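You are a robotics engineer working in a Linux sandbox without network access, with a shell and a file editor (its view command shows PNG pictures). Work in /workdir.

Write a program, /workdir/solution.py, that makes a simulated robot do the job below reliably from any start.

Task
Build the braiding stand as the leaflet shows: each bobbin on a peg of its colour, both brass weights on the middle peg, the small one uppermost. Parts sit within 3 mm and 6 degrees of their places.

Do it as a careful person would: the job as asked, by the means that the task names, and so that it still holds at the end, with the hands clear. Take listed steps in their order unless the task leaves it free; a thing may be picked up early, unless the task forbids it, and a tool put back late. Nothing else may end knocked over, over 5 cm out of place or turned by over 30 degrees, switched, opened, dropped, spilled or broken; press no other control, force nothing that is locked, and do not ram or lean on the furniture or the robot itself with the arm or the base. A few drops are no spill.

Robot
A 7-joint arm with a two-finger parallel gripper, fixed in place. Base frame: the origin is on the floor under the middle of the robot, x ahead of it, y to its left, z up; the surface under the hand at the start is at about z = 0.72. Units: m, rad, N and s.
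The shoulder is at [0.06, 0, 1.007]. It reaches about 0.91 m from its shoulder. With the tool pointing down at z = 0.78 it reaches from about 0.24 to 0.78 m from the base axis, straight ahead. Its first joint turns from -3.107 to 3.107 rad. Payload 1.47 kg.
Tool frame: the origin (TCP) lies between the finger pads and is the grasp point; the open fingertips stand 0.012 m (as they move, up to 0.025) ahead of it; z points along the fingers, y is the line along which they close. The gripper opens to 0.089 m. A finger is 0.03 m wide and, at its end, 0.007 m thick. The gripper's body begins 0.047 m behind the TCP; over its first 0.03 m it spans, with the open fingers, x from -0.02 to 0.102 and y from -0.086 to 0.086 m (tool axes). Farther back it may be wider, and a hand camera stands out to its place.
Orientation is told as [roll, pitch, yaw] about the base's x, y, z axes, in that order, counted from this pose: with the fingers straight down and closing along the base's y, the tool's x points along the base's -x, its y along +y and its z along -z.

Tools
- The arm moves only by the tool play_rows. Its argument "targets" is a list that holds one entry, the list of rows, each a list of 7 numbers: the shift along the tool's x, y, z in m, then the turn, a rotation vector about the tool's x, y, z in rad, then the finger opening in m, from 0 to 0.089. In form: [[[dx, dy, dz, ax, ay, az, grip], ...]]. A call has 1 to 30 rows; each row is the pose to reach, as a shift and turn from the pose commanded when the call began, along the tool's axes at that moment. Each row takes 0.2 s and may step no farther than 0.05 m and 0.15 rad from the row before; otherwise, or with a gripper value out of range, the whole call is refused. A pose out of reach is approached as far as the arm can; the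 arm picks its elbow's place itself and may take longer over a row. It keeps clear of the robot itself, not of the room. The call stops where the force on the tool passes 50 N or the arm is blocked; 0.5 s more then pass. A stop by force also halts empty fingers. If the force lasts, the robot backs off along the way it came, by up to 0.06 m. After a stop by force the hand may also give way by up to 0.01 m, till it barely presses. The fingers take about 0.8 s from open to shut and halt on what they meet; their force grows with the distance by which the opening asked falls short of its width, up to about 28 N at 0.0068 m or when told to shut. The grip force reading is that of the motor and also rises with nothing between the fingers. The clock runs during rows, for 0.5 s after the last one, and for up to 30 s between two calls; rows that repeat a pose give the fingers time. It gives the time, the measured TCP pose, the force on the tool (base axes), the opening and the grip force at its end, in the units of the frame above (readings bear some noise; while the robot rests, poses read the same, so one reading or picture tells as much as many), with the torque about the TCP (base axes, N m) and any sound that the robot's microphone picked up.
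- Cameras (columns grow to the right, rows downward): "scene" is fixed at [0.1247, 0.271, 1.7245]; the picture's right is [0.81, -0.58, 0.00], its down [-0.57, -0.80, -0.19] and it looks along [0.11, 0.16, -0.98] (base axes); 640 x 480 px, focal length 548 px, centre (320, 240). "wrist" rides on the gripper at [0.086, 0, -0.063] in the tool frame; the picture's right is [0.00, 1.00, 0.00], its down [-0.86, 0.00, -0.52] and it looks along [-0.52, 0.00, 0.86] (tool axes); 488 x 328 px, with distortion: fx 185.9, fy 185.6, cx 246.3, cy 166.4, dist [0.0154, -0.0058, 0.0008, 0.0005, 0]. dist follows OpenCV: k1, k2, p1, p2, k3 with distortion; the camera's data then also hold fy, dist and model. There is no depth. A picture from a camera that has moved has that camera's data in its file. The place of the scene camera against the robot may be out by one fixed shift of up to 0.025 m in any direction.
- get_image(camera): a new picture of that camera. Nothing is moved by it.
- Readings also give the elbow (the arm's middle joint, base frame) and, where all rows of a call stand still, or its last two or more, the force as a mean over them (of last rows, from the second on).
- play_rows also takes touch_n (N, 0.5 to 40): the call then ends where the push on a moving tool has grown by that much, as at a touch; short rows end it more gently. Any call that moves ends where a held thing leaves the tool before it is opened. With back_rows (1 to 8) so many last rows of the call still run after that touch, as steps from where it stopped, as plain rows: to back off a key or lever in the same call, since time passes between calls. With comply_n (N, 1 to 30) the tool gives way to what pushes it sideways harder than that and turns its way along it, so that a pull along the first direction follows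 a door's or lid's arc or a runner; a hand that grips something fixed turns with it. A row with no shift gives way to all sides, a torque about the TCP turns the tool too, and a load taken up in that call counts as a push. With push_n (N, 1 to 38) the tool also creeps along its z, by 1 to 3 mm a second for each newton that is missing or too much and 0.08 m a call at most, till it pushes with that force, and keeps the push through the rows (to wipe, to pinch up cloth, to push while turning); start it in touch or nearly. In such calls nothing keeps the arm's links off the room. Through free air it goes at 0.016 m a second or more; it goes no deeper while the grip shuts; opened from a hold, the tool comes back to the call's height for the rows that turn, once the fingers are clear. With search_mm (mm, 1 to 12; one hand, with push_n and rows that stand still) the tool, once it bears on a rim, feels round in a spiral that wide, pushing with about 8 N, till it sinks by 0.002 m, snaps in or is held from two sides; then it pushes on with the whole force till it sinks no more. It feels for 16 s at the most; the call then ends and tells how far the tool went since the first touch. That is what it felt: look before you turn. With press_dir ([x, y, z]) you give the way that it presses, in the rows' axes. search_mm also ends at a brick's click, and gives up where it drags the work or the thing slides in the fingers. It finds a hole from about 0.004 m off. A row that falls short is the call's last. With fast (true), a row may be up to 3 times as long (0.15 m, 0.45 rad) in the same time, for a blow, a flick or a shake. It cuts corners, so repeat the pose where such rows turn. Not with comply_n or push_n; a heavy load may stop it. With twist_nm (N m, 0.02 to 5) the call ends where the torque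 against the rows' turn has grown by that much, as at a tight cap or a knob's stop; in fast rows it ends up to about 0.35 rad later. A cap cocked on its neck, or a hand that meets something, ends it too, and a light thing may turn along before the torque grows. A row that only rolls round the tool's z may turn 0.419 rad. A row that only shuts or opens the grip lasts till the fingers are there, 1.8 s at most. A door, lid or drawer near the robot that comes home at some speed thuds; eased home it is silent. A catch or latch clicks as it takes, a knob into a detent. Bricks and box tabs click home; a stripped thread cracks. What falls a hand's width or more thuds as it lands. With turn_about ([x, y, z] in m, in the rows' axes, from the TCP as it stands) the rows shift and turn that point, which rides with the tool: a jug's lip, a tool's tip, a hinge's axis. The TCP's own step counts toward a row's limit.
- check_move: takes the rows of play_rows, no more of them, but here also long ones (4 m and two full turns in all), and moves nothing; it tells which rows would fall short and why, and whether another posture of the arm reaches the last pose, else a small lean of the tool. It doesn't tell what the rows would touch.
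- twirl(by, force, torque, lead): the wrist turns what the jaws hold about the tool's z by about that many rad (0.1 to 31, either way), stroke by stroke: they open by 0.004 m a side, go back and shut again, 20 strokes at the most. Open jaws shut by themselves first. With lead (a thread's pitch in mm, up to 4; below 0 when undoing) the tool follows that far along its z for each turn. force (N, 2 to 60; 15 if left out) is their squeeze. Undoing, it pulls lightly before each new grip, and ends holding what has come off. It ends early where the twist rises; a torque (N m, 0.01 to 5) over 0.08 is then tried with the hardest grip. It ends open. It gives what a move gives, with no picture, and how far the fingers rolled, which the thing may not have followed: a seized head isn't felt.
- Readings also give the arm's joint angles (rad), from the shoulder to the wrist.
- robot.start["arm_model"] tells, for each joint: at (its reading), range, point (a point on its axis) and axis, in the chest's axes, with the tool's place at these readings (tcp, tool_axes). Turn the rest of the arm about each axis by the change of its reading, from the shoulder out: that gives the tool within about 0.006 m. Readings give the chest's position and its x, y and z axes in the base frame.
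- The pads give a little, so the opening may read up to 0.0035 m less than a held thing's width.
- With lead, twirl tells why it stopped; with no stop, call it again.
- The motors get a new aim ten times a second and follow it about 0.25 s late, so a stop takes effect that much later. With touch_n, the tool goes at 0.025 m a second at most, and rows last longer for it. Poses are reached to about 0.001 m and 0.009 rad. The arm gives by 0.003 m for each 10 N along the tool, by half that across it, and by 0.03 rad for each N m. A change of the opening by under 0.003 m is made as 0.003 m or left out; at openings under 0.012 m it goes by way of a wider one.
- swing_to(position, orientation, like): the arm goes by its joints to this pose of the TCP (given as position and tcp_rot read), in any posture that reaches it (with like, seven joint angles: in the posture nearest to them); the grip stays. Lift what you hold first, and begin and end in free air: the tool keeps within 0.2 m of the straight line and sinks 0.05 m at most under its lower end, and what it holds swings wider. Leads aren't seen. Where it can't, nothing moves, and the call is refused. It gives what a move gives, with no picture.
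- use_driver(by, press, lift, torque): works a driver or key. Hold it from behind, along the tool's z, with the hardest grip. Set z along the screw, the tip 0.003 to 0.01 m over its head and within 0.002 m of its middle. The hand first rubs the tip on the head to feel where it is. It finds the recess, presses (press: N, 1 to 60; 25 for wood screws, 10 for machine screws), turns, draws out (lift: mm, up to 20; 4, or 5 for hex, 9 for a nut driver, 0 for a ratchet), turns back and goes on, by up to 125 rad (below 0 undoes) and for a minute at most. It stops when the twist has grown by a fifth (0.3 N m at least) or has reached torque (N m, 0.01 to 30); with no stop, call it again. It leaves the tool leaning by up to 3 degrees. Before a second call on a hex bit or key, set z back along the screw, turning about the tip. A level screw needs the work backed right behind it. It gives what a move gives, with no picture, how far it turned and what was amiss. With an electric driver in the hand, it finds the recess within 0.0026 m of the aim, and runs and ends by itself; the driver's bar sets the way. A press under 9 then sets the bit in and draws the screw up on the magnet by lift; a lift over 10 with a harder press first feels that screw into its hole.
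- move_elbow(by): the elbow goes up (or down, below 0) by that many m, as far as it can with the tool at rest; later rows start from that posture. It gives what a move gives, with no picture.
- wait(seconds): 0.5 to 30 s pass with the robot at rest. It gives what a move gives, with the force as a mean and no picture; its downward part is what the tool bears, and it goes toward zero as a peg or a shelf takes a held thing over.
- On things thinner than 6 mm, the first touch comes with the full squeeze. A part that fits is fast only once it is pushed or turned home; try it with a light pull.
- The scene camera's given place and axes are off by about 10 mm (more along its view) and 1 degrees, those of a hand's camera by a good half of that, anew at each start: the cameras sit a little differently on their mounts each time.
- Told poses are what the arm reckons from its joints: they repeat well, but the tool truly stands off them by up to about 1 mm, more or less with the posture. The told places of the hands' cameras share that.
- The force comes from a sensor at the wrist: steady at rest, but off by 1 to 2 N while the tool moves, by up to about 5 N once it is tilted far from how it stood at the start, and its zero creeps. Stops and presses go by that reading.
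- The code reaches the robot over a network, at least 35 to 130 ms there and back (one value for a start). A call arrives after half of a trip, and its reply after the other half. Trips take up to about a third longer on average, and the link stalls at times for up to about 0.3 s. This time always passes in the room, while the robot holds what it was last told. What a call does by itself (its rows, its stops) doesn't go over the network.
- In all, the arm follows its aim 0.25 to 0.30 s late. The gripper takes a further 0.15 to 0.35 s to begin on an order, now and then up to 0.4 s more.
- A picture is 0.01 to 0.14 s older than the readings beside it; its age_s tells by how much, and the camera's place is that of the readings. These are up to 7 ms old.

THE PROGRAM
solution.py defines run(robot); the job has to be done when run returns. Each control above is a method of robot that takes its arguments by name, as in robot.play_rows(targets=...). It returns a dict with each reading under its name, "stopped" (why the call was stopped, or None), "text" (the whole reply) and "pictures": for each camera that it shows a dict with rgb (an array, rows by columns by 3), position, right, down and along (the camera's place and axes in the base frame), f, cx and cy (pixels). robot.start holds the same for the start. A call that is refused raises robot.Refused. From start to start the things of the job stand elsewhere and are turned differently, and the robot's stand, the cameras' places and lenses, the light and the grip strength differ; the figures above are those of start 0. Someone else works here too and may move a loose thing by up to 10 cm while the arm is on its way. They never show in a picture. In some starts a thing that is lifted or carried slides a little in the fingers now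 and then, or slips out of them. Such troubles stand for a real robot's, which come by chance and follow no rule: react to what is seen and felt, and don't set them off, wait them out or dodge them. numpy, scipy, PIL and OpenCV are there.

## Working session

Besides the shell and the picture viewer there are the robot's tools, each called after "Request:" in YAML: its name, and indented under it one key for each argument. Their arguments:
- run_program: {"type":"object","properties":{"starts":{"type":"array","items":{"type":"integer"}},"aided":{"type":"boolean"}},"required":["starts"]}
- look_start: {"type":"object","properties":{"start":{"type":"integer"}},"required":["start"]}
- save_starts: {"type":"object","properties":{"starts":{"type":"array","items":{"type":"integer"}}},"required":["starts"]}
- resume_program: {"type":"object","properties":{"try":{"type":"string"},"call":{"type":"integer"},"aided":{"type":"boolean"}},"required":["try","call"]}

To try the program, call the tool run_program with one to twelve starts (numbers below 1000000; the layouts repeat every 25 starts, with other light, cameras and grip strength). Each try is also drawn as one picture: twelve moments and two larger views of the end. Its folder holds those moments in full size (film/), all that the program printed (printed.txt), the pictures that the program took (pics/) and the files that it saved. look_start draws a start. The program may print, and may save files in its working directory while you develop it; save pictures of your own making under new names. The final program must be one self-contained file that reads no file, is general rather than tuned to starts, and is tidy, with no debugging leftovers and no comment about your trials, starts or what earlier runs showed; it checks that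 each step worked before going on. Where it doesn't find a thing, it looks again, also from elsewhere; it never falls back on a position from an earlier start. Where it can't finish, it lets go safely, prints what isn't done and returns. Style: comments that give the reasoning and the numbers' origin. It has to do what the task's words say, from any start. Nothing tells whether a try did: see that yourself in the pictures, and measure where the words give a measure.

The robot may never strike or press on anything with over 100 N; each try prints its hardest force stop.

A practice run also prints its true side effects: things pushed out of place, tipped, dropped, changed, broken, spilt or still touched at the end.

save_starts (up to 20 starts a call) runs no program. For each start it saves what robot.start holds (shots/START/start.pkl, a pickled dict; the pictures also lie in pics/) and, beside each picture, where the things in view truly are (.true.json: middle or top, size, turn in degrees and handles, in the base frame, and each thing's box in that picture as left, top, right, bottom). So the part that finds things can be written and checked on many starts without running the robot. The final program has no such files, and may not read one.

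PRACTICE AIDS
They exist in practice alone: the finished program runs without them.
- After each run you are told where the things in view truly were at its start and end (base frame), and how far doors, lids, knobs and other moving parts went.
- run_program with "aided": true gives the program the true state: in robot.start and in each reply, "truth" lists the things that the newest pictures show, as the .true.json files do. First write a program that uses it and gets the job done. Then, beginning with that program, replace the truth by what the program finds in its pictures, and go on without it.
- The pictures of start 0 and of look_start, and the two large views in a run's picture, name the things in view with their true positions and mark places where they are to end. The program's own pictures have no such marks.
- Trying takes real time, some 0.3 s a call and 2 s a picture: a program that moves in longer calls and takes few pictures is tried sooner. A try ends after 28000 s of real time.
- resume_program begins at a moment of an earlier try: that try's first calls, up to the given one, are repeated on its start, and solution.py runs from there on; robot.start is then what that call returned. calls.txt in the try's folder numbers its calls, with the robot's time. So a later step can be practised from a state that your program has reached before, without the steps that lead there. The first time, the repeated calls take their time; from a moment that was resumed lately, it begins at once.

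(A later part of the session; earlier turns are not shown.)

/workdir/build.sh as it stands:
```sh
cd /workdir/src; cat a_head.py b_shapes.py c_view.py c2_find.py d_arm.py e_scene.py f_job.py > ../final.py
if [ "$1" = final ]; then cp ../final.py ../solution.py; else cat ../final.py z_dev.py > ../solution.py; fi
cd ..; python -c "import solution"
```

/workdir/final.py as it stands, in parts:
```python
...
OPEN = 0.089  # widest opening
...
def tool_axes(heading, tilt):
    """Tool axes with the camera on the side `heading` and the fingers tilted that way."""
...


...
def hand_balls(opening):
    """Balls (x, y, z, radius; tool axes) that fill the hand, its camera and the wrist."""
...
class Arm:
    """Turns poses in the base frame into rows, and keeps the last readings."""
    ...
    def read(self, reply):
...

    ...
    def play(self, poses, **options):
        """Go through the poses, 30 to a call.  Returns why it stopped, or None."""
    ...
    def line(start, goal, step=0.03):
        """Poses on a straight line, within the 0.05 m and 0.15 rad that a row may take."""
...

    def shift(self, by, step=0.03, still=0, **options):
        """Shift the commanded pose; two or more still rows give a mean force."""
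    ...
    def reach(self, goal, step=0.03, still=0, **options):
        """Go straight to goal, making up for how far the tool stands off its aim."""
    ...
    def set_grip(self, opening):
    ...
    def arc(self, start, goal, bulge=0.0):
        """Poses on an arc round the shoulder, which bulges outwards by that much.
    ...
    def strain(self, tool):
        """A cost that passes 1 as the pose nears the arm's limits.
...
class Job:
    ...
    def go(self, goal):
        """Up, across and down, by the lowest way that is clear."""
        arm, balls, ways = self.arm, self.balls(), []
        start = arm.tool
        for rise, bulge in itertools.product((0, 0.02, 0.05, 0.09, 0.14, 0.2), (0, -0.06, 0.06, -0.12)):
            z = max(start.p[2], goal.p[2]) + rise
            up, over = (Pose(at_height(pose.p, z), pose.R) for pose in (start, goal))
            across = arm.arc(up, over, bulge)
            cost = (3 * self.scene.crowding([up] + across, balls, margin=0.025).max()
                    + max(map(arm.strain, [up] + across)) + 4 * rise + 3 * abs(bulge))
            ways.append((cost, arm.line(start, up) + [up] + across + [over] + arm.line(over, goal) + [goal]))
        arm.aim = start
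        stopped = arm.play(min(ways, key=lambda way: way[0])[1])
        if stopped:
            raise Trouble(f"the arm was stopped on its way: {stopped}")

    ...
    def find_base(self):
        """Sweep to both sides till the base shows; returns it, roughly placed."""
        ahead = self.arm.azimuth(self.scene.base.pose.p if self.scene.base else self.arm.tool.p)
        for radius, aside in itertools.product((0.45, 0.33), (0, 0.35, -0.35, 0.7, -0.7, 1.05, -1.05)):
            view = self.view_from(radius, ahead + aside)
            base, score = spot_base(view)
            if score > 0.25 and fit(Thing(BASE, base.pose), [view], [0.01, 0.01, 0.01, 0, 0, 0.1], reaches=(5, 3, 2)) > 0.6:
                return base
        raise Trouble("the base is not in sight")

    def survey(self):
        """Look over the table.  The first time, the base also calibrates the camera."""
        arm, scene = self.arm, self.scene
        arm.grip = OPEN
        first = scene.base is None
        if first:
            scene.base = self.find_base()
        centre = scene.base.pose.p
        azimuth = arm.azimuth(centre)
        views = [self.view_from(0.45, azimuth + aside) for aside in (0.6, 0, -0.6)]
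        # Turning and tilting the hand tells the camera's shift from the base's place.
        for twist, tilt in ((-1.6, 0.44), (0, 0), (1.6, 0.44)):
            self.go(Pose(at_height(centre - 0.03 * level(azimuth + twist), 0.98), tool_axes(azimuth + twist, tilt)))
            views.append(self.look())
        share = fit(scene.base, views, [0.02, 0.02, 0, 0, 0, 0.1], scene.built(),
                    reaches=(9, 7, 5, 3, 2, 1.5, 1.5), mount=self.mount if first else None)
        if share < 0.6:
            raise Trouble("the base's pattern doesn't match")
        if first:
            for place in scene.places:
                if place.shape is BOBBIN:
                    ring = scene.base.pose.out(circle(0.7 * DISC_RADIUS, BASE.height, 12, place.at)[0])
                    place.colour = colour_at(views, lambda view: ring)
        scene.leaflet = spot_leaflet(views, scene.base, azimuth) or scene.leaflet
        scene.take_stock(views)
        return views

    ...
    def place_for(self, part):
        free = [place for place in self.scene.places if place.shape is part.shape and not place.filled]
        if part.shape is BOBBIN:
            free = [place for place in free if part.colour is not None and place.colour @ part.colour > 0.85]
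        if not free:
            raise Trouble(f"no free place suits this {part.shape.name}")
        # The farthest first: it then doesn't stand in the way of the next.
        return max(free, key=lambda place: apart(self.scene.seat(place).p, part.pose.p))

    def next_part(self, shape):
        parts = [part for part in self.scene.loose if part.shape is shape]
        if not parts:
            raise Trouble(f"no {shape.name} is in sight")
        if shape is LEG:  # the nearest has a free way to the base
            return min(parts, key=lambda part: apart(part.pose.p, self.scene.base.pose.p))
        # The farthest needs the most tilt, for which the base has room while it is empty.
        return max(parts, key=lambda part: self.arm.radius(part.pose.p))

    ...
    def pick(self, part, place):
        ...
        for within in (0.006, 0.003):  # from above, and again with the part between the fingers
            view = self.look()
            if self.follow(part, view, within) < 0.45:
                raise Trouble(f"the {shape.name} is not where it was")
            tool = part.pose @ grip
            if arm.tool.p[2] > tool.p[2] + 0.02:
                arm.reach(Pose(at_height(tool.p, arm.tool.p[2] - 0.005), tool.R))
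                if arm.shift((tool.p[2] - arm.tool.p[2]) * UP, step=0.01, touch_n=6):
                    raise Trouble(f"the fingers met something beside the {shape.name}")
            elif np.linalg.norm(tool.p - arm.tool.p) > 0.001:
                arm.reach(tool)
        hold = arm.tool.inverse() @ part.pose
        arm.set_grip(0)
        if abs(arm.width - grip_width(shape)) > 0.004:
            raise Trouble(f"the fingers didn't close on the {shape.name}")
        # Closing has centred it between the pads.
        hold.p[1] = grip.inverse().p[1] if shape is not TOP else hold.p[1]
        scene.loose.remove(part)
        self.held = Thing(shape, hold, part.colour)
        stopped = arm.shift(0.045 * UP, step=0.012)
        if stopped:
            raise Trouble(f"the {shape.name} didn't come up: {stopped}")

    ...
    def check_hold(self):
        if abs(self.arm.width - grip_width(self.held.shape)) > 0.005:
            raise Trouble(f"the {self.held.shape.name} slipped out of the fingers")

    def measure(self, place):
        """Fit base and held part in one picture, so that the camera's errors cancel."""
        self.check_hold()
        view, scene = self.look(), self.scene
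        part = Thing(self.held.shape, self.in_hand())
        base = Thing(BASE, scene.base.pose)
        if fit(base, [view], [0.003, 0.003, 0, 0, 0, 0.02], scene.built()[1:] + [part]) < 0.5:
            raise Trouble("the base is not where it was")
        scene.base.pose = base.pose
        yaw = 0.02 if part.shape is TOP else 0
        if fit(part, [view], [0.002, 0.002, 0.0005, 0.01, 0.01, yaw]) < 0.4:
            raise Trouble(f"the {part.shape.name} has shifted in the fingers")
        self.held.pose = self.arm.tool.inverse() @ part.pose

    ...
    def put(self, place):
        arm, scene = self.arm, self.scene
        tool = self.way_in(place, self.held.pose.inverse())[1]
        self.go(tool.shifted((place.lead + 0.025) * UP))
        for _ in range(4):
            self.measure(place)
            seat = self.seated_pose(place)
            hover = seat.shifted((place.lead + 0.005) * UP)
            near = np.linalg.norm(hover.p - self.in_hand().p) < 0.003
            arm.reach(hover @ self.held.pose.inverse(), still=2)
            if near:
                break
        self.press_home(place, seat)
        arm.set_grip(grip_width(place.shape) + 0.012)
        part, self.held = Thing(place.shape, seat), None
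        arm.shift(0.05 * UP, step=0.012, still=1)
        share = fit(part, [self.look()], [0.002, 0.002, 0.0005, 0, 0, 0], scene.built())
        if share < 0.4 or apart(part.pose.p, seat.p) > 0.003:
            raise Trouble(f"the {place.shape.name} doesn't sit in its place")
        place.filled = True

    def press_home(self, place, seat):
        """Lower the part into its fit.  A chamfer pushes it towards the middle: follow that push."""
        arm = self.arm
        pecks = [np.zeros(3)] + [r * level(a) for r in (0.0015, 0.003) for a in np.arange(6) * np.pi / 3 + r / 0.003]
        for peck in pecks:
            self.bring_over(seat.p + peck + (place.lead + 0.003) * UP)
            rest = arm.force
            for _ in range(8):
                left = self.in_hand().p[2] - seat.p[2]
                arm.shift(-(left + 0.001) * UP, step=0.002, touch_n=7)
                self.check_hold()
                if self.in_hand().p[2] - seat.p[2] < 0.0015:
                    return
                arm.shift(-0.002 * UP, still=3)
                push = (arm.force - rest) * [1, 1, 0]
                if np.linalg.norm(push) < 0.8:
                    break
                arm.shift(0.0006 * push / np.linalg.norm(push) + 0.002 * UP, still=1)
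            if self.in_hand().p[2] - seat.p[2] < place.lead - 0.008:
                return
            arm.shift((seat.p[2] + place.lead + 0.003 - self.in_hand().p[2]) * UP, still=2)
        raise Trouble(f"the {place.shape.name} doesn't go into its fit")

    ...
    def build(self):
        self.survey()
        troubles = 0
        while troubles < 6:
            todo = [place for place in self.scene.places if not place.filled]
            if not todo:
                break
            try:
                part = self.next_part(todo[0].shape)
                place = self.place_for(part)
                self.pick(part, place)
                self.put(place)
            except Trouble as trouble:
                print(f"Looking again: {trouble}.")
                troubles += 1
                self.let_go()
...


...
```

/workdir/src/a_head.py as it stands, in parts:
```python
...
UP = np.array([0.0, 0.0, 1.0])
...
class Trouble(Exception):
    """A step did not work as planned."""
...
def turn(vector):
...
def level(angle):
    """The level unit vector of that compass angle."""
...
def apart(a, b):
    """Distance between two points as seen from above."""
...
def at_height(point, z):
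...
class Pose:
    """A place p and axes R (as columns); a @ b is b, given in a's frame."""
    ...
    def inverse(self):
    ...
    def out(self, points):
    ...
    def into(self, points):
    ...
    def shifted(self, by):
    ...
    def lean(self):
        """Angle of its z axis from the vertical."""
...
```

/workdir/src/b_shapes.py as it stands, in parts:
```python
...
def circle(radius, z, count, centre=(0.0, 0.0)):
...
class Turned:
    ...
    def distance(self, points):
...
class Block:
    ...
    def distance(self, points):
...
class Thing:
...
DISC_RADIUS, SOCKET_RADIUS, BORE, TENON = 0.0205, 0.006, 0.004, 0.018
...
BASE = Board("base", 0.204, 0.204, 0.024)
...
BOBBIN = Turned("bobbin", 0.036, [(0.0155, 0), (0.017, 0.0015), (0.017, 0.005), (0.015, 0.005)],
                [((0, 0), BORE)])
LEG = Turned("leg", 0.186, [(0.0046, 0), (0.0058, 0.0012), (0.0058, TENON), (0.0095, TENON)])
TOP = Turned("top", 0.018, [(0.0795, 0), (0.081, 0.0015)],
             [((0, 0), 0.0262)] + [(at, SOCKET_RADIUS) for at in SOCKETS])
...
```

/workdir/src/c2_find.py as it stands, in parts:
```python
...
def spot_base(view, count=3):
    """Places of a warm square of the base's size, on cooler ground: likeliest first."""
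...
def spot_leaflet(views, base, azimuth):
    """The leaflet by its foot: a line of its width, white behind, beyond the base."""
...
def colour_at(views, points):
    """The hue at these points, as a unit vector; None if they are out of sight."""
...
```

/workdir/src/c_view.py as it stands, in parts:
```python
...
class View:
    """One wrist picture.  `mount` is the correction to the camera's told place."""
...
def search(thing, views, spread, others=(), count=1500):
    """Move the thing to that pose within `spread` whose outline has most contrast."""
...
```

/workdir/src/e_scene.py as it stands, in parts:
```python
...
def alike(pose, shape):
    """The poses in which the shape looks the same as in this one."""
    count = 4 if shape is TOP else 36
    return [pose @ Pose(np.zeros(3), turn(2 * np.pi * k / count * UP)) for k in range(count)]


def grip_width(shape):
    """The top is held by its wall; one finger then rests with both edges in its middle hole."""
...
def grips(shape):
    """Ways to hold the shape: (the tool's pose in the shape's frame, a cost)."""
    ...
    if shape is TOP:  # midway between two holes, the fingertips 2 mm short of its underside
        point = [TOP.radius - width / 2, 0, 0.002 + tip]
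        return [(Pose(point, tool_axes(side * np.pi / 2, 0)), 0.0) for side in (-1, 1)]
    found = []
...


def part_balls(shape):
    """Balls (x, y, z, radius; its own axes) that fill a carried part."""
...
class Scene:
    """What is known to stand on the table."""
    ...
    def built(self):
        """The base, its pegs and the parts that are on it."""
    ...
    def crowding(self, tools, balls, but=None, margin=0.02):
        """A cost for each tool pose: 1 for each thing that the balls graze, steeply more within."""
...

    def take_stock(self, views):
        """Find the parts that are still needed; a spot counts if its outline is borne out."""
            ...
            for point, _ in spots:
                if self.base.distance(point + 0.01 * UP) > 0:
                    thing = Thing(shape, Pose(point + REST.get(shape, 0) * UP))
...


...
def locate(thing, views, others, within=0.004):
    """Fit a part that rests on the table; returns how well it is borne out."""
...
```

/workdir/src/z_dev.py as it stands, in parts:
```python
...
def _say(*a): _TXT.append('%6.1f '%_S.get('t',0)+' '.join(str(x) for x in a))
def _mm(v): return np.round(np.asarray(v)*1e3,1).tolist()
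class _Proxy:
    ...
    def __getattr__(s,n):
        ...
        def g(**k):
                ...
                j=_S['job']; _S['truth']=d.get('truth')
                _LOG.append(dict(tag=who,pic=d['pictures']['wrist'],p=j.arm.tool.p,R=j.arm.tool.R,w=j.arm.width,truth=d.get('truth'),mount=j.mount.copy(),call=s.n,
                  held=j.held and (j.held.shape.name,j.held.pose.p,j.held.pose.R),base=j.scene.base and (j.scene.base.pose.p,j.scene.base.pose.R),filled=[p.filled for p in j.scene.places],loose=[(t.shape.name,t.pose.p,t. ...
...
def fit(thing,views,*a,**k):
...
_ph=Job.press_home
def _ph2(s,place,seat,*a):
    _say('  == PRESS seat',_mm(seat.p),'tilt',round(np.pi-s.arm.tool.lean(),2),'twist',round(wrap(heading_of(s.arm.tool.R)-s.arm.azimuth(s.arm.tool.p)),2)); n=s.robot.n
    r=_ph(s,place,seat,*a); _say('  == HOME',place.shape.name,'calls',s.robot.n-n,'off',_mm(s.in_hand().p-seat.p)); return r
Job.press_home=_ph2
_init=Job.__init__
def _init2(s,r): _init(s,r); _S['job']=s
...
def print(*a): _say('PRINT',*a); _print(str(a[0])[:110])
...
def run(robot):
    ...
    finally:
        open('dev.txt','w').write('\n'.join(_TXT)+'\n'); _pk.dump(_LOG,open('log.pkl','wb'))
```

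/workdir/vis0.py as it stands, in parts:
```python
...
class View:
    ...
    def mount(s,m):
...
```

```bash
cd /workdir && cat > src/f_job.py <<'EOF'


# ------------------------------------------------------------------- the job

HIGH = 1.03  # a height of the TCP that clears the leaflets and the finished stand
LOOK_DOWN = 0.54  # the tilt at which the camera looks straight down


class Job:
    def __init__(self, robot):
        self.robot, self.arm, self.scene = robot, Arm(robot), Scene()
        self.mount = np.zeros(6)
        self.held = None  # a Thing, with its pose in the tool's frame
        self.origin = None  # the pose that it was taken from

    # ---- moving and looking

    def look(self):
        picture = self.robot.get_image(camera="wrist")["pictures"]["wrist"]
        return View(picture, self.arm.tool, self.arm.width, self.mount)

    def balls(self):
        balls = hand_balls(max(self.arm.width, self.arm.grip))
        if self.held:
            part = part_balls(self.held.shape)
            balls = np.vstack([balls, np.column_stack([self.held.pose.out(part[:, :3]), part[:, 3]])])
        return balls

    def go(self, goal):
        """Up, across and down, by the lowest way that is clear."""
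        arm, balls = self.arm, self.balls()
        start, least, way = arm.tool, np.inf, None
        for rise, bulge in itertools.product((0, 0.02, 0.05, 0.09, 0.14, 0.2), (0, -0.06, 0.06, -0.12)):
            cost = 4 * rise + 3 * abs(bulge)
            if cost < least:
                z = max(start.p[2], goal.p[2]) + rise
                up, over = (Pose(at_height(pose.p, z), pose.R) for pose in (start, goal))
                across = [up] + arm.arc(up, over, bulge)
                cost += 3 * self.scene.crowding(across, balls, margin=0.025).max() + max(map(arm.strain, across))
            if cost < least:  # a corner's pose comes twice, or the arm would cut it
                least, way = cost, arm.line(start, up) + across + [over] + arm.line(over, goal)
        arm.aim = start
        stopped = arm.play(way)
        if stopped:
            raise Trouble(f"the arm was stopped on its way: {stopped}")

    def view_from(self, radius, azimuth):
        self.go(Pose(at_height(self.arm.shoulder + radius * level(azimuth), HIGH), tool_axes(azimuth, LOOK_DOWN)))
        return self.look()

    def find_base(self):
        """Sweep to both sides till the base shows."""
        scene, known = self.scene, self.scene.base
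        ahead = self.arm.azimuth(known.pose.p if known else self.arm.tool.p)
        for radius, aside in itertools.product((0.45, 0.33), (0, 0.5, -0.5, 1.0, -1.0, 1.5, -1.5)):
            view = self.view_from(radius, ahead + aside)
            for base in spot_base(view):
                if known:  # of four turns that look alike, the nearest keeps the colours right
                    base.pose = max(alike(base.pose, BASE), key=lambda pose: pose.R[:, 0] @ known.pose.R[:, 0])
                scene.base = base
                # While the camera's place is uncertain, the base's height is left free.
                trial = replace(base)
                if fit(trial, [view], [0.01, 0.01, 0.01, 0, 0, 0.1], scene.built()[1:], reaches=(5, 3, 2)) > 0.55:
                    return
            scene.base = known
        raise Trouble("the base is not in sight")

    def survey(self):
        """Look over the table.  The first time, the base also calibrates the camera."""
        arm, scene = self.arm, self.scene
        arm.grip = OPEN
        first = not self.mount.any()
        if first:
            self.find_base()
        azimuth = arm.azimuth(scene.base.pose.p)
        views = [self.view_from(0.45, azimuth + aside) for aside in (0.6, 0, -0.6)]
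        # Turning and tilting the hand tells the camera's shift from the base's place.
        for twist, tilt in ((-1.6, 0.44), (0, 0), (1.6, 0.44)):
            point = scene.base.pose.p - 0.03 * level(azimuth + twist)
            self.go(Pose(at_height(point, 0.98), tool_axes(azimuth + twist, tilt)))
            views.append(self.look())
        if first:
            self.calibrate(views)
        else:
            scene.recount(views)
            if scene.follow_base(views) < 0.5:
                self.find_base()
                scene.follow_base(views)
                scene.recount(views)
        scene.leaflet = spot_leaflet(views, scene.base, azimuth) or scene.leaflet
        scene.take_stock(views)
        # Where parts are missing, look from nearer in and from farther out.
        for radius in (0.3, 0.6):
            if scene.missing():
                views += [self.view_from(radius, azimuth + aside) for aside in (0.7, 0, -0.7)]
                scene.take_stock(views)

    def calibrate(self, views):
        scene = self.scene
        if fit(scene.base, views, [0.02, 0.02, 0, 0, 0, 0.1], scene.built(), (9, 7, 5, 3, 2, 1.5, 1.5), self.mount) < 0.6:
            self.mount[:] = 0
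            raise Trouble("the base's pattern doesn't match")
        for place in scene.places:
            if place.shape is BOBBIN:
                ring = scene.base.pose.out(circle(0.7 * DISC_RADIUS, BASE.height, 12, place.at)[0])
                place.colour = colour_at(views, lambda view: ring)

    # ---- choosing

    def cheapest(self, tools, opening, but=None):
        costs = self.scene.crowding(tools, hand_balls(opening), but) + [self.arm.strain(tool) for tool in tools]
        return costs.min(), tools[costs.argmin()]

    def way_in(self, seat, shape, grip):
        """The best tool pose in which a part, held like that, has the pose `seat`."""
        return self.cheapest([pose @ grip for pose in alike(seat, shape)], grip_width(shape) + 0.012)

    def place_for(self, part):
        free = [place for place in self.scene.places if place.shape is part.shape and not place.filled]
        if part.shape is BOBBIN:
            free = [place for place in free if part.colour is not None and place.colour @ part.colour > 0.85]
        if not free:
            raise Trouble(f"no free place suits this {part.shape.name}")
        # The farthest first: it then doesn't stand in the way of the next.
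        return max(free, key=lambda place: apart(self.scene.seat(place).p, part.pose.p))

    def next_part(self, shape):
        parts = [part for part in self.scene.loose if part.shape is shape]
        if not parts:
            raise Trouble(f"no {shape.name} is in sight")
        if shape is LEG:  # the nearest has a free way to the base
            return min(parts, key=lambda part: apart(part.pose.p, self.scene.base.pose.p))
        # The farthest needs the most tilt, for which the base has room while it is empty.
        return max(parts, key=lambda part: self.arm.radius(part.pose.p))

    # ---- picking up

    def pick(self, part, place):
        arm, scene, shape = self.arm, self.scene, part.shape
        opening = min(grip_width(shape) + 0.018, OPEN)
        choices = []
        for grip, cost in grips(shape):
            here, tool = self.cheapest([pose @ grip for pose in alike(part.pose, shape)], opening, part)
            choices.append((cost + here + self.way_in(scene.seat(place), shape, grip)[0], tool, grip))
        _, tool, grip = min(choices, key=lambda choice: choice[0])
        part.pose = tool @ grip.inverse()
        arm.grip = opening
        self.go(tool.shifted(0.055 * UP))
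        # Look from above, and again with the part between the fingers.
        self.follow(part, 0.006)
        tool = part.pose @ grip
        arm.reach(Pose(at_height(tool.p, arm.tool.p[2] - 0.005), tool.R))
        if arm.shift((tool.p[2] - arm.tool.p[2]) * UP, step=0.01, touch_n=6):
            raise Trouble(f"the fingers met something beside the {shape.name}")
        self.follow(part, 0.003)
        if np.linalg.norm((part.pose @ grip).p - arm.tool.p) > 0.0015:
            arm.reach(part.pose @ grip)
        hold = arm.tool.inverse() @ part.pose
        hold.p[1] = grip.inverse().p[1]  # closing centres it between the pads
        arm.set_grip(0)
        if abs(arm.width - grip_width(shape)) > 0.004:
            raise Trouble(f"the fingers didn't close on the {shape.name}")
        scene.loose.remove(part)
        self.held, self.origin = Thing(shape, hold, part.colour, hold.into([0, 0, 0.01])), part.pose
        stopped = arm.shift(0.045 * UP, step=0.012)
        if stopped:
            raise Trouble(f"the {shape.name} didn't come up: {stopped}")

    def follow(self, part, within):
        views, others = [self.look()], self.scene.things()
        if part.shape is TOP:
            share = fit(part, views, [0.002, 0.002, 0.001, 0.015, 0.015, 0.02], others, (6, 4, 2.5, 1.5))
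        else:
            share = locate(part, views, others, within)
        if share < 0.4:
            raise Trouble(f"the {part.shape.name} is not where it was")

    # ---- putting in place

    def in_hand(self):
        return self.arm.tool @ self.held.pose

    def check_hold(self):
        if abs(self.arm.width - grip_width(self.held.shape)) > 0.005:
            raise Trouble(f"the {self.held.shape.name} slipped out of the fingers")

    def measure_held(self, view):
        """Fit the held part where it should be, and where it might have slid to."""
        spin = float(self.held.shape is TOP)
        fits = []
        for slid in (False, True):
            part = replace(self.held, pose=self.in_hand())
            if slid:  # the pads leave it free along x and z, and to turn about y
                search(part, [view], [0.005, 0, 0.012, 0, 0.2, 0.06 * spin], count=4000)
            share = fit(part, [view], [0.002, 0.001, 0.002 if slid else 0.0005, 0.005, 0.015, 0.02 * spin])
            fits.append((share - 0.12 * slid, part))
        share, part = max(fits, key=lambda pair: pair[0])
        if share < 0.35:
            raise Trouble(f"the {part.shape.name} has shifted in the fingers")
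        self.held.pose = self.arm.tool.inverse() @ part.pose
        return part

    def measure(self):
        """Fit base and held part in one picture, so that the camera's errors cancel."""
        self.check_hold()
        view = self.look()
        part = self.measure_held(view)
        if self.scene.follow_base([view], part) < 0.45:
            raise Trouble("the base is not where it was")
        if part.shape is TOP:
            self.scene.follow_legs(view, part)

    def nearest(self, seat):
        """The seat's pose that the held part reaches with the least turning."""
        now = self.in_hand()
        if self.held.shape is TOP:
            return max(alike(seat, TOP), key=lambda pose: pose.R[:, 0] @ now.R[:, 0])
        return Pose(seat.p, turn(np.cross(now.R[:, 2], seat.R[:, 2])) @ now.R)

    def line_up(self, place):
        """Bring the held part 5 mm over its fit; returns its pose when home."""
        for _ in range(4):
            if place.shape is TOP:  # over its place, it hides the stand
                self.check_hold()
                self.measure_held(self.look())
            else:
                self.measure()
            seat = self.nearest(self.scene.seat(place))
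            hover = seat.shifted((place.lead + 0.005) * UP)
            near = np.linalg.norm(hover.p - self.in_hand().p) < 0.003
            self.arm.reach(hover @ self.held.pose.inverse(), still=2)
            if near:
                break
        return seat

    def put(self, place):
        arm, scene = self.arm, self.scene
        tool = self.way_in(scene.seat(place), place.shape, self.held.pose.inverse())[1]
        tool = tool.shifted((place.lead + 0.025) * UP)
        if place.shape is TOP:  # first look at the legs, past the top's rim
            self.go(tool.shifted(0.02 * UP + 0.13 * np.sign(self.held.pose.p[1]) * tool.R[:, 1]))
            self.measure()
        self.go(tool)
        # A chamfer catches within 1.5 mm, so tries 2 mm apart leave no gap.
        for aside in [np.zeros(3)] * 2 + [0.002 * level(k * np.pi / 3) for k in range(6)]:
            seat = self.line_up(place)
            if self.press_home(seat.shifted(aside), place.lead):
                break
            # It stands on the rim, which tells how far it has slid in the fingers.
            slid = self.in_hand().p[2] - seat.p[2] - place.lead
            if 0.0015 < abs(slid) < 0.015:
                self.held.pose = arm.tool.inverse() @ self.in_hand().shifted(-slid * UP)
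            arm.shift((seat.p[2] + place.lead + 0.005 - self.in_hand().p[2]) * UP, step=0.005, still=1)
        else:
            raise Trouble(f"the {place.shape.name} doesn't go into its fit")
        self.release()
        if not scene.sits(place, [self.look()], seat):
            raise Trouble(f"the {place.shape.name} doesn't sit in its place")
        place.filled = True

    def press_home(self, seat, lead):
        """Lower the part into its fit.  A chamfer pushes it towards the middle: follow that push."""
        arm = self.arm
        error = (seat.p - self.in_hand().p) * [1, 1, 0]
        if np.linalg.norm(error) > 0.0007:  # a row lands up to 1 mm off
            arm.shift(error, still=2)
        rest = arm.force
        for _ in range(7):
            # 7 N is well over the sensor's error, and too little to drag the base far.
            arm.shift((seat.p[2] - 0.001 - self.in_hand().p[2]) * UP, step=0.002, touch_n=7)
            self.check_hold()
            if self.in_hand().p[2] - seat.p[2] < 0.0015:
                return True
            arm.shift(-0.002 * UP, still=3)
            push = arm.force - rest
            aside = np.hypot(*push[:2])
            if aside > max(0.4, 0.15 * push[2]):
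                arm.shift(0.0006 * push * [1, 1, 0] / aside + 0.002 * UP, still=1)
            elif push[2] > 1.2:
                break
        # A part that is well into its fit and binds there slides home once it is let go.
        return self.in_hand().p[2] - seat.p[2] < lead - 0.009

    def release(self):
        self.held = None
        self.arm.set_grip(self.arm.width + 0.012)
        self.arm.shift(0.05 * UP, step=0.012, still=1)

    # ---- the whole

    def put_back(self):
        """Set a part that is still held down where it came from."""
        arm = self.arm
        if self.held and arm.width > 0.005:
            shape = self.held.shape
            arm.shift(0.03 * UP, step=0.012)
            tool = self.way_in(self.origin, shape, self.held.pose.inverse())[1]
            self.go(tool.shifted(0.04 * UP))
            if shape is LEG:
                arm.shift(-0.017 * UP, still=2)
                self.press_home(self.origin, TENON)
            else:
                arm.shift(-0.05 * UP, step=0.003, touch_n=4)
        self.release()

    def build(self):
        troubles = 0
        stale = True
        while troubles < 8:
            try:
                if stale:
                    self.survey()
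                    stale = False
                todo = [place for place in self.scene.places if not place.filled]
                if not todo:
                    break
                part = self.next_part(todo[0].shape)
                place = self.place_for(part)
                self.pick(part, place)
                self.put(place)
            except Trouble as trouble:
                print(f"Looking again: {trouble}.")
                troubles += 1
                stale = True
                self.put_back()
        self.arm.shift(max(0.0, HIGH - self.arm.tool.p[2]) * UP)


def run(robot):
    Job(robot).build()
EOF
python - <<'EOF'
def sub(f,old,new):
    s=open(f).read(); assert old in s,(f,old[:60]); open(f,'w').write(s.replace(old,new,1))
E='src/e_scene.py'
sub(E,"count = 4 if shape is TOP else 36","count = 4 if shape in (BASE, TOP) else 36")
sub(E,"""        point = [TOP.radius - width / 2, 0, 0.002 + tip]
        return [(Pose(point, tool_axes(side * np.pi / 2, 0)), 0.0) for side in (-1, 1)]""",
"""        return [(Pose([0, side * (TOP.radius - width / 2), 0.002 + tip], tool_axes(0, 0)), 0.0) for side in (-1, 1)]""")
sub(E,"    def take_stock(",'''    def follow_base(self, views, held=None):
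        """Fit the base anew, as it is loose; returns how well it is borne out."""
        base = replace(self.base)
        share = fit(base, views, [0.003, 0.003, 0, 0, 0, 0.02], self.things()[1:] + [held] * bool(held))
        if share > 0.45:
            self.base.pose = base.pose
        return share

    def follow_legs(self, view, held):
        """Shift the stand's pose to where the legs' upper ends are seen."""
        things, shifts = self.built(), []
        for leg in (thing for thing in things if thing.shape is LEG):
            end = leg.pose.out(LEG.height * UP)
            if fit(leg, [view], [0.001, 0.001, 0, 0.005, 0.005, 0], things + [held]) > 0.5:
                shifts.append(leg.pose.out(LEG.height * UP) - end)
        if len(shifts) > 1:
            self.base.pose = self.base.pose.shifted(np.mean(shifts, 0) * [1, 1, 0])

    def sits(self, place, views, seat):
        """Whether the pictures show the part within 2.5 mm of its place."""
        part = Thing(place.shape, seat)
        # Only the top is large enough for its height to be told from one picture.
        spread = [0.002, 0.002, 0.003, 0.02, 0.02, 0.02] if place.shape is TOP else [0.002, 0.002, 0.0005, 0, 0, 0]
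        share = fit(part, views, spread, self.built())
        return share > 0.45 and np.linalg.norm(part.pose.p - seat.p) < 0.0025 and part.pose.lean() < 0.04

    def recount(self, views):
        """A part that slipped over its place may have fallen home."""
        free = [place for place in self.places if not place.filled]
        for place in free:
            if place.shape is free[0].shape:
                place.filled = self.sits(place, views, self.seat(place))

    def missing(self):
        return sum(not place.filled for place in self.places) - len(self.loose)

    def take_stock(''')
sub(E,"if self.base.distance(point + 0.01 * UP) > 0:","if all(other.distance(point + 0.012 * UP) > 0.005 for other in [self.base] + self.loose):")
D='src/z_dev.py'
sub(D,"""def _ph2(s,place,seat,*a):""","def _ph2(s,seat,*a):")
sub(D,"r=_ph(s,place,seat,*a); _say('  == HOME',place.shape.name,","r=_ph(s,seat,*a); _say('  == HOME',r,s.held.shape.name,")
sub(D,"_init=Job.__init__","""_mh=Job.measure_held
def _mh2(s,*a):
    h=s.held.pose; r=_mh(s,*a); d=h.inverse()@s.held.pose; _say('     held change',_mm(d.out(s.held.pivot)-s.held.pivot),_mm(Rotation.from_matrix(d.R).as_rotvec())); return r
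Job.measure_held=_mh2
import time as _time
_T0=_time.time()
_init=Job.__init__""")
sub(D,"        open('dev.txt'","        _say('REAL',round(_time.time()-_T0),'CPU',round(_time.process_time()))\n        open('dev.txt'")
EOF
sh build.sh; cat > rep.sh <<'EOF'
# usage: rep.sh 013
for d in /workdir/runs/$1_*; do echo "$(basename $d): $(grep REAL $d/dev.txt) homes: $(grep 'HOME' $d/dev.txt | awk '{printf "%s%s%s ", substr($5,1,1), ($4=="True"?"":"!"), ($6=="calls"?$7:$8)}')"; grep -E "PRINT|Error" $d/dev.txt | cut -c1-150; done
EOF
```

```text
(no output)
```

Request:
run_program:
  starts: [1,2,3,24]
  aided: true

```text
start 1: the program ran to its end; ended at 501 s after 299 calls; force stops 0; side effects: none; picture: runs/013_start1/film.png
truly, at the start (base frame, m): braiding stand base middle [0.392, 0.357, 0.747], turned -45.0 degrees; large counterweight middle [0.194, 0.31, 0.726], turned -118.0 degrees; small counterweight middle [0.489, 0.097, 0.726], turned 156.0 degrees; red braiding bobbin middle [0.708, 0.266, 0.738], turned -159.0 degrees; red braiding bobbin middle [0.364, 0.182, 0.738], turned 73.0 degrees; yellow braiding bobbin middle [0.682, 0.193, 0.738], turned 16.0 degrees; yellow braiding bobbin middle [0.503, -0.003, 0.738], turned 128.0 degrees; blue braiding bobbin middle [0.47, 0.039, 0.738], turned -35.0 degrees; blue braiding bobbin middle [0.601, 0.328, 0.738], turned 73.0 degrees; green braiding bobbin middle [0.37, 0.065, 0.738], turned -24.0 degrees; green braiding bobbin middle [0.576, 0.147, 0.738], turned -87.0 degrees; braiding stand leg middle [0.248, 0.572, 0.821], turned -45.0 degrees; braiding stand leg middle [0.29, 0.615, 0.821], turned -45.0 degrees; braiding stand leg middle [0.296, 0.524, 0.821], turned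 -45.0 degrees; braiding stand leg middle [0.338, 0.567, 0.821], turned -45.0 degrees; braiding stand top middle [0.104, 0.437, 0.74], turned 166.0 degrees
truly, at the end (base frame, m): braiding stand base middle [0.392, 0.357, 0.747], turned -45.0 degrees; red braiding bobbin middle [0.359, 0.281, 0.762], turned 6.0 degrees; yellow braiding bobbin middle [0.426, 0.281, 0.762], turned 31.0 degrees; yellow braiding bobbin middle [0.468, 0.323, 0.762], turned -147.0 degrees; blue braiding bobbin middle [0.469, 0.391, 0.762], turned 60.0 degrees; blue braiding bobbin middle [0.427, 0.434, 0.762], turned 87.0 degrees; green braiding bobbin middle [0.316, 0.391, 0.762], turned 71.0 degrees; green braiding bobbin middle [0.359, 0.434, 0.762], turned -61.0 degrees; braiding stand leg middle [0.333, 0.357, 0.819], turned -76.0 degrees; braiding stand leg middle [0.392, 0.417, 0.819], turned -70.0 degrees; braiding stand leg middle [0.392, 0.298, 0.819], turned -70.0 degrees; braiding stand leg middle [0.452, 0.357, 0.819], turned -70.0 degrees; braiding stand top middle [0.392, 0.358, 0.903], turned 135.0 degrees; leg block middle [0.293, 0.569, 0.733], turned -45.0 degrees; leaflet middle [0.589, 0.554, 0.853], turned -45.0 degrees; rest block middle [0.166, 0.442, 0.727], turned -45.0 degrees
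Looking again: the bobbin didn't come up: stopped in row 4: the held thing left the tool; the commanded pose i

start 2: the program ran to its end; ended at 519 s after 317 calls; force stops 0; side effects: none; picture: runs/013_start2/film.png
truly, at the start (base frame, m): braiding stand base middle [0.48, -0.017, 0.747], turned -87.0 degrees; large counterweight middle [0.316, 0.067, 0.726], turned 1.0 degrees; small counterweight middle [0.329, -0.144, 0.726], turned -129.0 degrees; red braiding bobbin middle [0.305, -0.35, 0.738], turned 127.0 degrees; red braiding bobbin middle [0.465, -0.316, 0.738], turned -72.0 degrees; yellow braiding bobbin middle [0.538, -0.231, 0.738], turned 164.0 degrees; yellow braiding bobbin middle [0.557, -0.353, 0.738], turned 60.0 degrees; blue braiding bobbin middle [0.308, -0.021, 0.738], turned 9.0 degrees; blue braiding bobbin middle [0.383, -0.29, 0.738], turned 70.0 degrees; green braiding bobbin middle [0.429, -0.197, 0.738], turned -145.0 degrees; green braiding bobbin middle [0.324, -0.228, 0.738], turned 174.0 degrees; braiding stand leg middle [0.476, 0.249, 0.821], turned -80.0 degrees; braiding stand leg middle [0.535, 0.259, 0.821], turned -80.0 degrees; braiding stand leg middle [0.487, 0.182, 0.821], turned -80.0 degrees; braiding stand leg middle [0.547, 0.192, 0.821], turned -80.0 degrees; braiding stand top middle [0.289, 0.252, 0.741], turned 16.0 degrees
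truly, at the end (base frame, m): braiding stand base middle [0.48, -0.017, 0.747], turned -87.0 degrees; red braiding bobbin middle [0.404, -0.051, 0.762], turned 100.0 degrees; red braiding bobbin middle [0.4, 0.009, 0.762], turned -59.0 degrees; yellow braiding bobbin middle [0.515, -0.093, 0.762], turned -172.0 degrees; yellow braiding bobbin middle [0.454, -0.097, 0.762], turned 86.0 degrees; blue braiding bobbin middle [0.56, -0.042, 0.762], turned -148.0 degrees; blue braiding bobbin middle [0.556, 0.017, 0.762], turned 93.0 degrees; green braiding bobbin middle [0.506, 0.062, 0.762], turned -112.0 degrees; green braiding bobbin middle [0.445, 0.059, 0.762], turned -105.0 degrees; braiding stand leg middle [0.436, 0.022, 0.819], turned -101.0 degrees; braiding stand leg middle [0.52, 0.027, 0.819], turned -107.0 degrees; braiding stand leg middle [0.441, -0.061, 0.819], turned -111.0 degrees; braiding stand leg middle [0.524, -0.057, 0.819], turned -117.0 degrees; braiding stand top middle [0.48, -0.018, 0.903], turned 3.0 degrees; leaflet middle [0.734, 0.076, 0.853], turned -95.0 degrees; leg block middle [0.511, 0.221, 0.733], turned -80.0 degrees
Looking again: the arm was stopped on its way: stopped in row 4: the held thing left the tool; the commanded p

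start 3: the program ran to its end; ended at 485 s after 304 calls; force stops 0; side effects: none; picture: runs/013_start3/film.png
truly, at the start (base frame, m): braiding stand base middle [0.518, 0.089, 0.747], turned -78.0 degrees; large counterweight middle [0.333, 0.011, 0.726], turned -100.0 degrees; small counterweight middle [0.363, -0.078, 0.726], turned -161.0 degrees; red braiding bobbin middle [0.579, -0.236, 0.738], turned 79.0 degrees; red braiding bobbin middle [0.316, 0.083, 0.738], turned 52.0 degrees; yellow braiding bobbin middle [0.528, -0.157, 0.738], turned 120.0 degrees; yellow braiding bobbin middle [0.308, -0.191, 0.738], turned 127.0 degrees; blue braiding bobbin middle [0.369, -0.177, 0.738], turned 20.0 degrees; blue braiding bobbin middle [0.533, -0.088, 0.738], turned 44.0 degrees; green braiding bobbin middle [0.405, -0.257, 0.738], turned 111.0 degrees; green braiding bobbin middle [0.459, -0.128, 0.738], turned -92.0 degrees; braiding stand leg middle [0.501, 0.322, 0.821], turned -91.0 degrees; braiding stand leg middle [0.561, 0.321, 0.821], turned -91.0 degrees; braiding stand leg middle [0.499, 0.254, 0.821], turned -91.0 degrees; braiding stand leg middle [0.559, 0.253, 0.821], turned -91.0 degrees; braiding stand top middle [0.282, 0.333, 0.742], turned 105.0 degrees
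truly, at the end (base frame, m): braiding stand base middle [0.518, 0.089, 0.747], turned -78.0 degrees; red braiding bobbin middle [0.436, 0.102, 0.762], turned 91.0 degrees; red braiding bobbin middle [0.448, 0.044, 0.762], turned -106.0 degrees; yellow braiding bobbin middle [0.564, 0.02, 0.762], turned -178.0 degrees; yellow braiding bobbin middle [0.505, 0.007, 0.762], turned 119.0 degrees; blue braiding bobbin middle [0.601, 0.076, 0.762], turned 92.0 degrees; blue braiding bobbin middle [0.589, 0.135, 0.762], turned 46.0 degrees; green braiding bobbin middle [0.473, 0.159, 0.762], turned -41.0 degrees; braiding stand leg middle [0.469, 0.121, 0.819], turned -120.0 degrees; braiding stand leg middle [0.551, 0.139, 0.819], turned -109.0 degrees; braiding stand leg middle [0.486, 0.04, 0.819], turned -119.0 degrees; braiding stand leg middle [0.568, 0.057, 0.819], turned -119.0 degrees; braiding stand top middle [0.519, 0.089, 0.903], turned 12.0 degrees; leaflet middle [0.8, 0.046, 0.853], turned -96.0 degrees; leg block middle [0.53, 0.287, 0.733], turned -91.0 degrees
Looking again: the bobbin is not where it was.

start 24: the program ran to its end; ended at 597 s after 341 calls; force stops 0; side effects: none; picture: runs/013_start24/film.png
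truly, at the start (base frame, m): braiding stand base middle [0.433, 0.47, 0.747], turned -48.0 degrees; large counterweight middle [0.357, 0.262, 0.726], turned -94.0 degrees; small counterweight middle [0.433, 0.197, 0.726], turned 87.0 degrees; red braiding bobbin middle [0.601, 0.332, 0.738], turned -154.0 degrees; red braiding bobbin middle [0.255, 0.36, 0.738], turned 73.0 degrees; yellow braiding bobbin middle [0.54, 0.299, 0.738], turned 141.0 degrees; yellow braiding bobbin middle [0.535, 0.21, 0.738], turned 85.0 degrees; blue braiding bobbin middle [0.621, 0.246, 0.738], turned 25.0 degrees; blue braiding bobbin middle [0.766, 0.493, 0.738], turned 54.0 degrees; green braiding bobbin middle [0.59, 0.155, 0.738], turned -96.0 degrees; green braiding bobbin middle [0.481, 0.242, 0.738], turned 142.0 degrees; braiding stand leg middle [0.273, 0.667, 0.821], turned -33.0 degrees; braiding stand leg middle [0.306, 0.718, 0.821], turned -33.0 degrees; braiding stand leg middle [0.33, 0.63, 0.821], turned -33.0 degrees; braiding stand leg middle [0.363, 0.68, 0.821], turned -33.0 degrees; braiding stand top middle [0.189, 0.547, 0.743], turned 46.0 degrees
truly, at the end (base frame, m): braiding stand base middle [0.433, 0.47, 0.747], turned -48.0 degrees; red braiding bobbin middle [0.356, 0.44, 0.762], turned -152.0 degrees; red braiding bobbin middle [0.396, 0.395, 0.762], turned -24.0 degrees; yellow braiding bobbin middle [0.507, 0.432, 0.762], turned 165.0 degrees; yellow braiding bobbin middle [0.463, 0.392, 0.762], turned 137.0 degrees; blue braiding bobbin middle [0.511, 0.499, 0.762], turned 106.0 degrees; blue braiding bobbin middle [0.472, 0.544, 0.762], turned 154.0 degrees; green braiding bobbin middle [0.359, 0.508, 0.762], turned 174.0 degrees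; braiding stand leg middle [0.374, 0.473, 0.819], turned -101.0 degrees; braiding stand leg middle [0.437, 0.529, 0.819], turned -61.0 degrees; braiding stand leg middle [0.43, 0.41, 0.819], turned -52.0 degrees; braiding stand leg middle [0.493, 0.467, 0.819], turned -42.0 degrees; braiding stand top middle [0.433, 0.47, 0.903], turned 42.0 degrees; leaflet middle [0.573, 0.754, 0.853], turned -53.0 degrees; rest block middle [0.208, 0.527, 0.727], turned -60.0 degrees; leg block middle [0.318, 0.674, 0.733], turned -33.0 degrees
Looking again: the bobbin is not where it was.
Looking again: the leg is not where it was.
```

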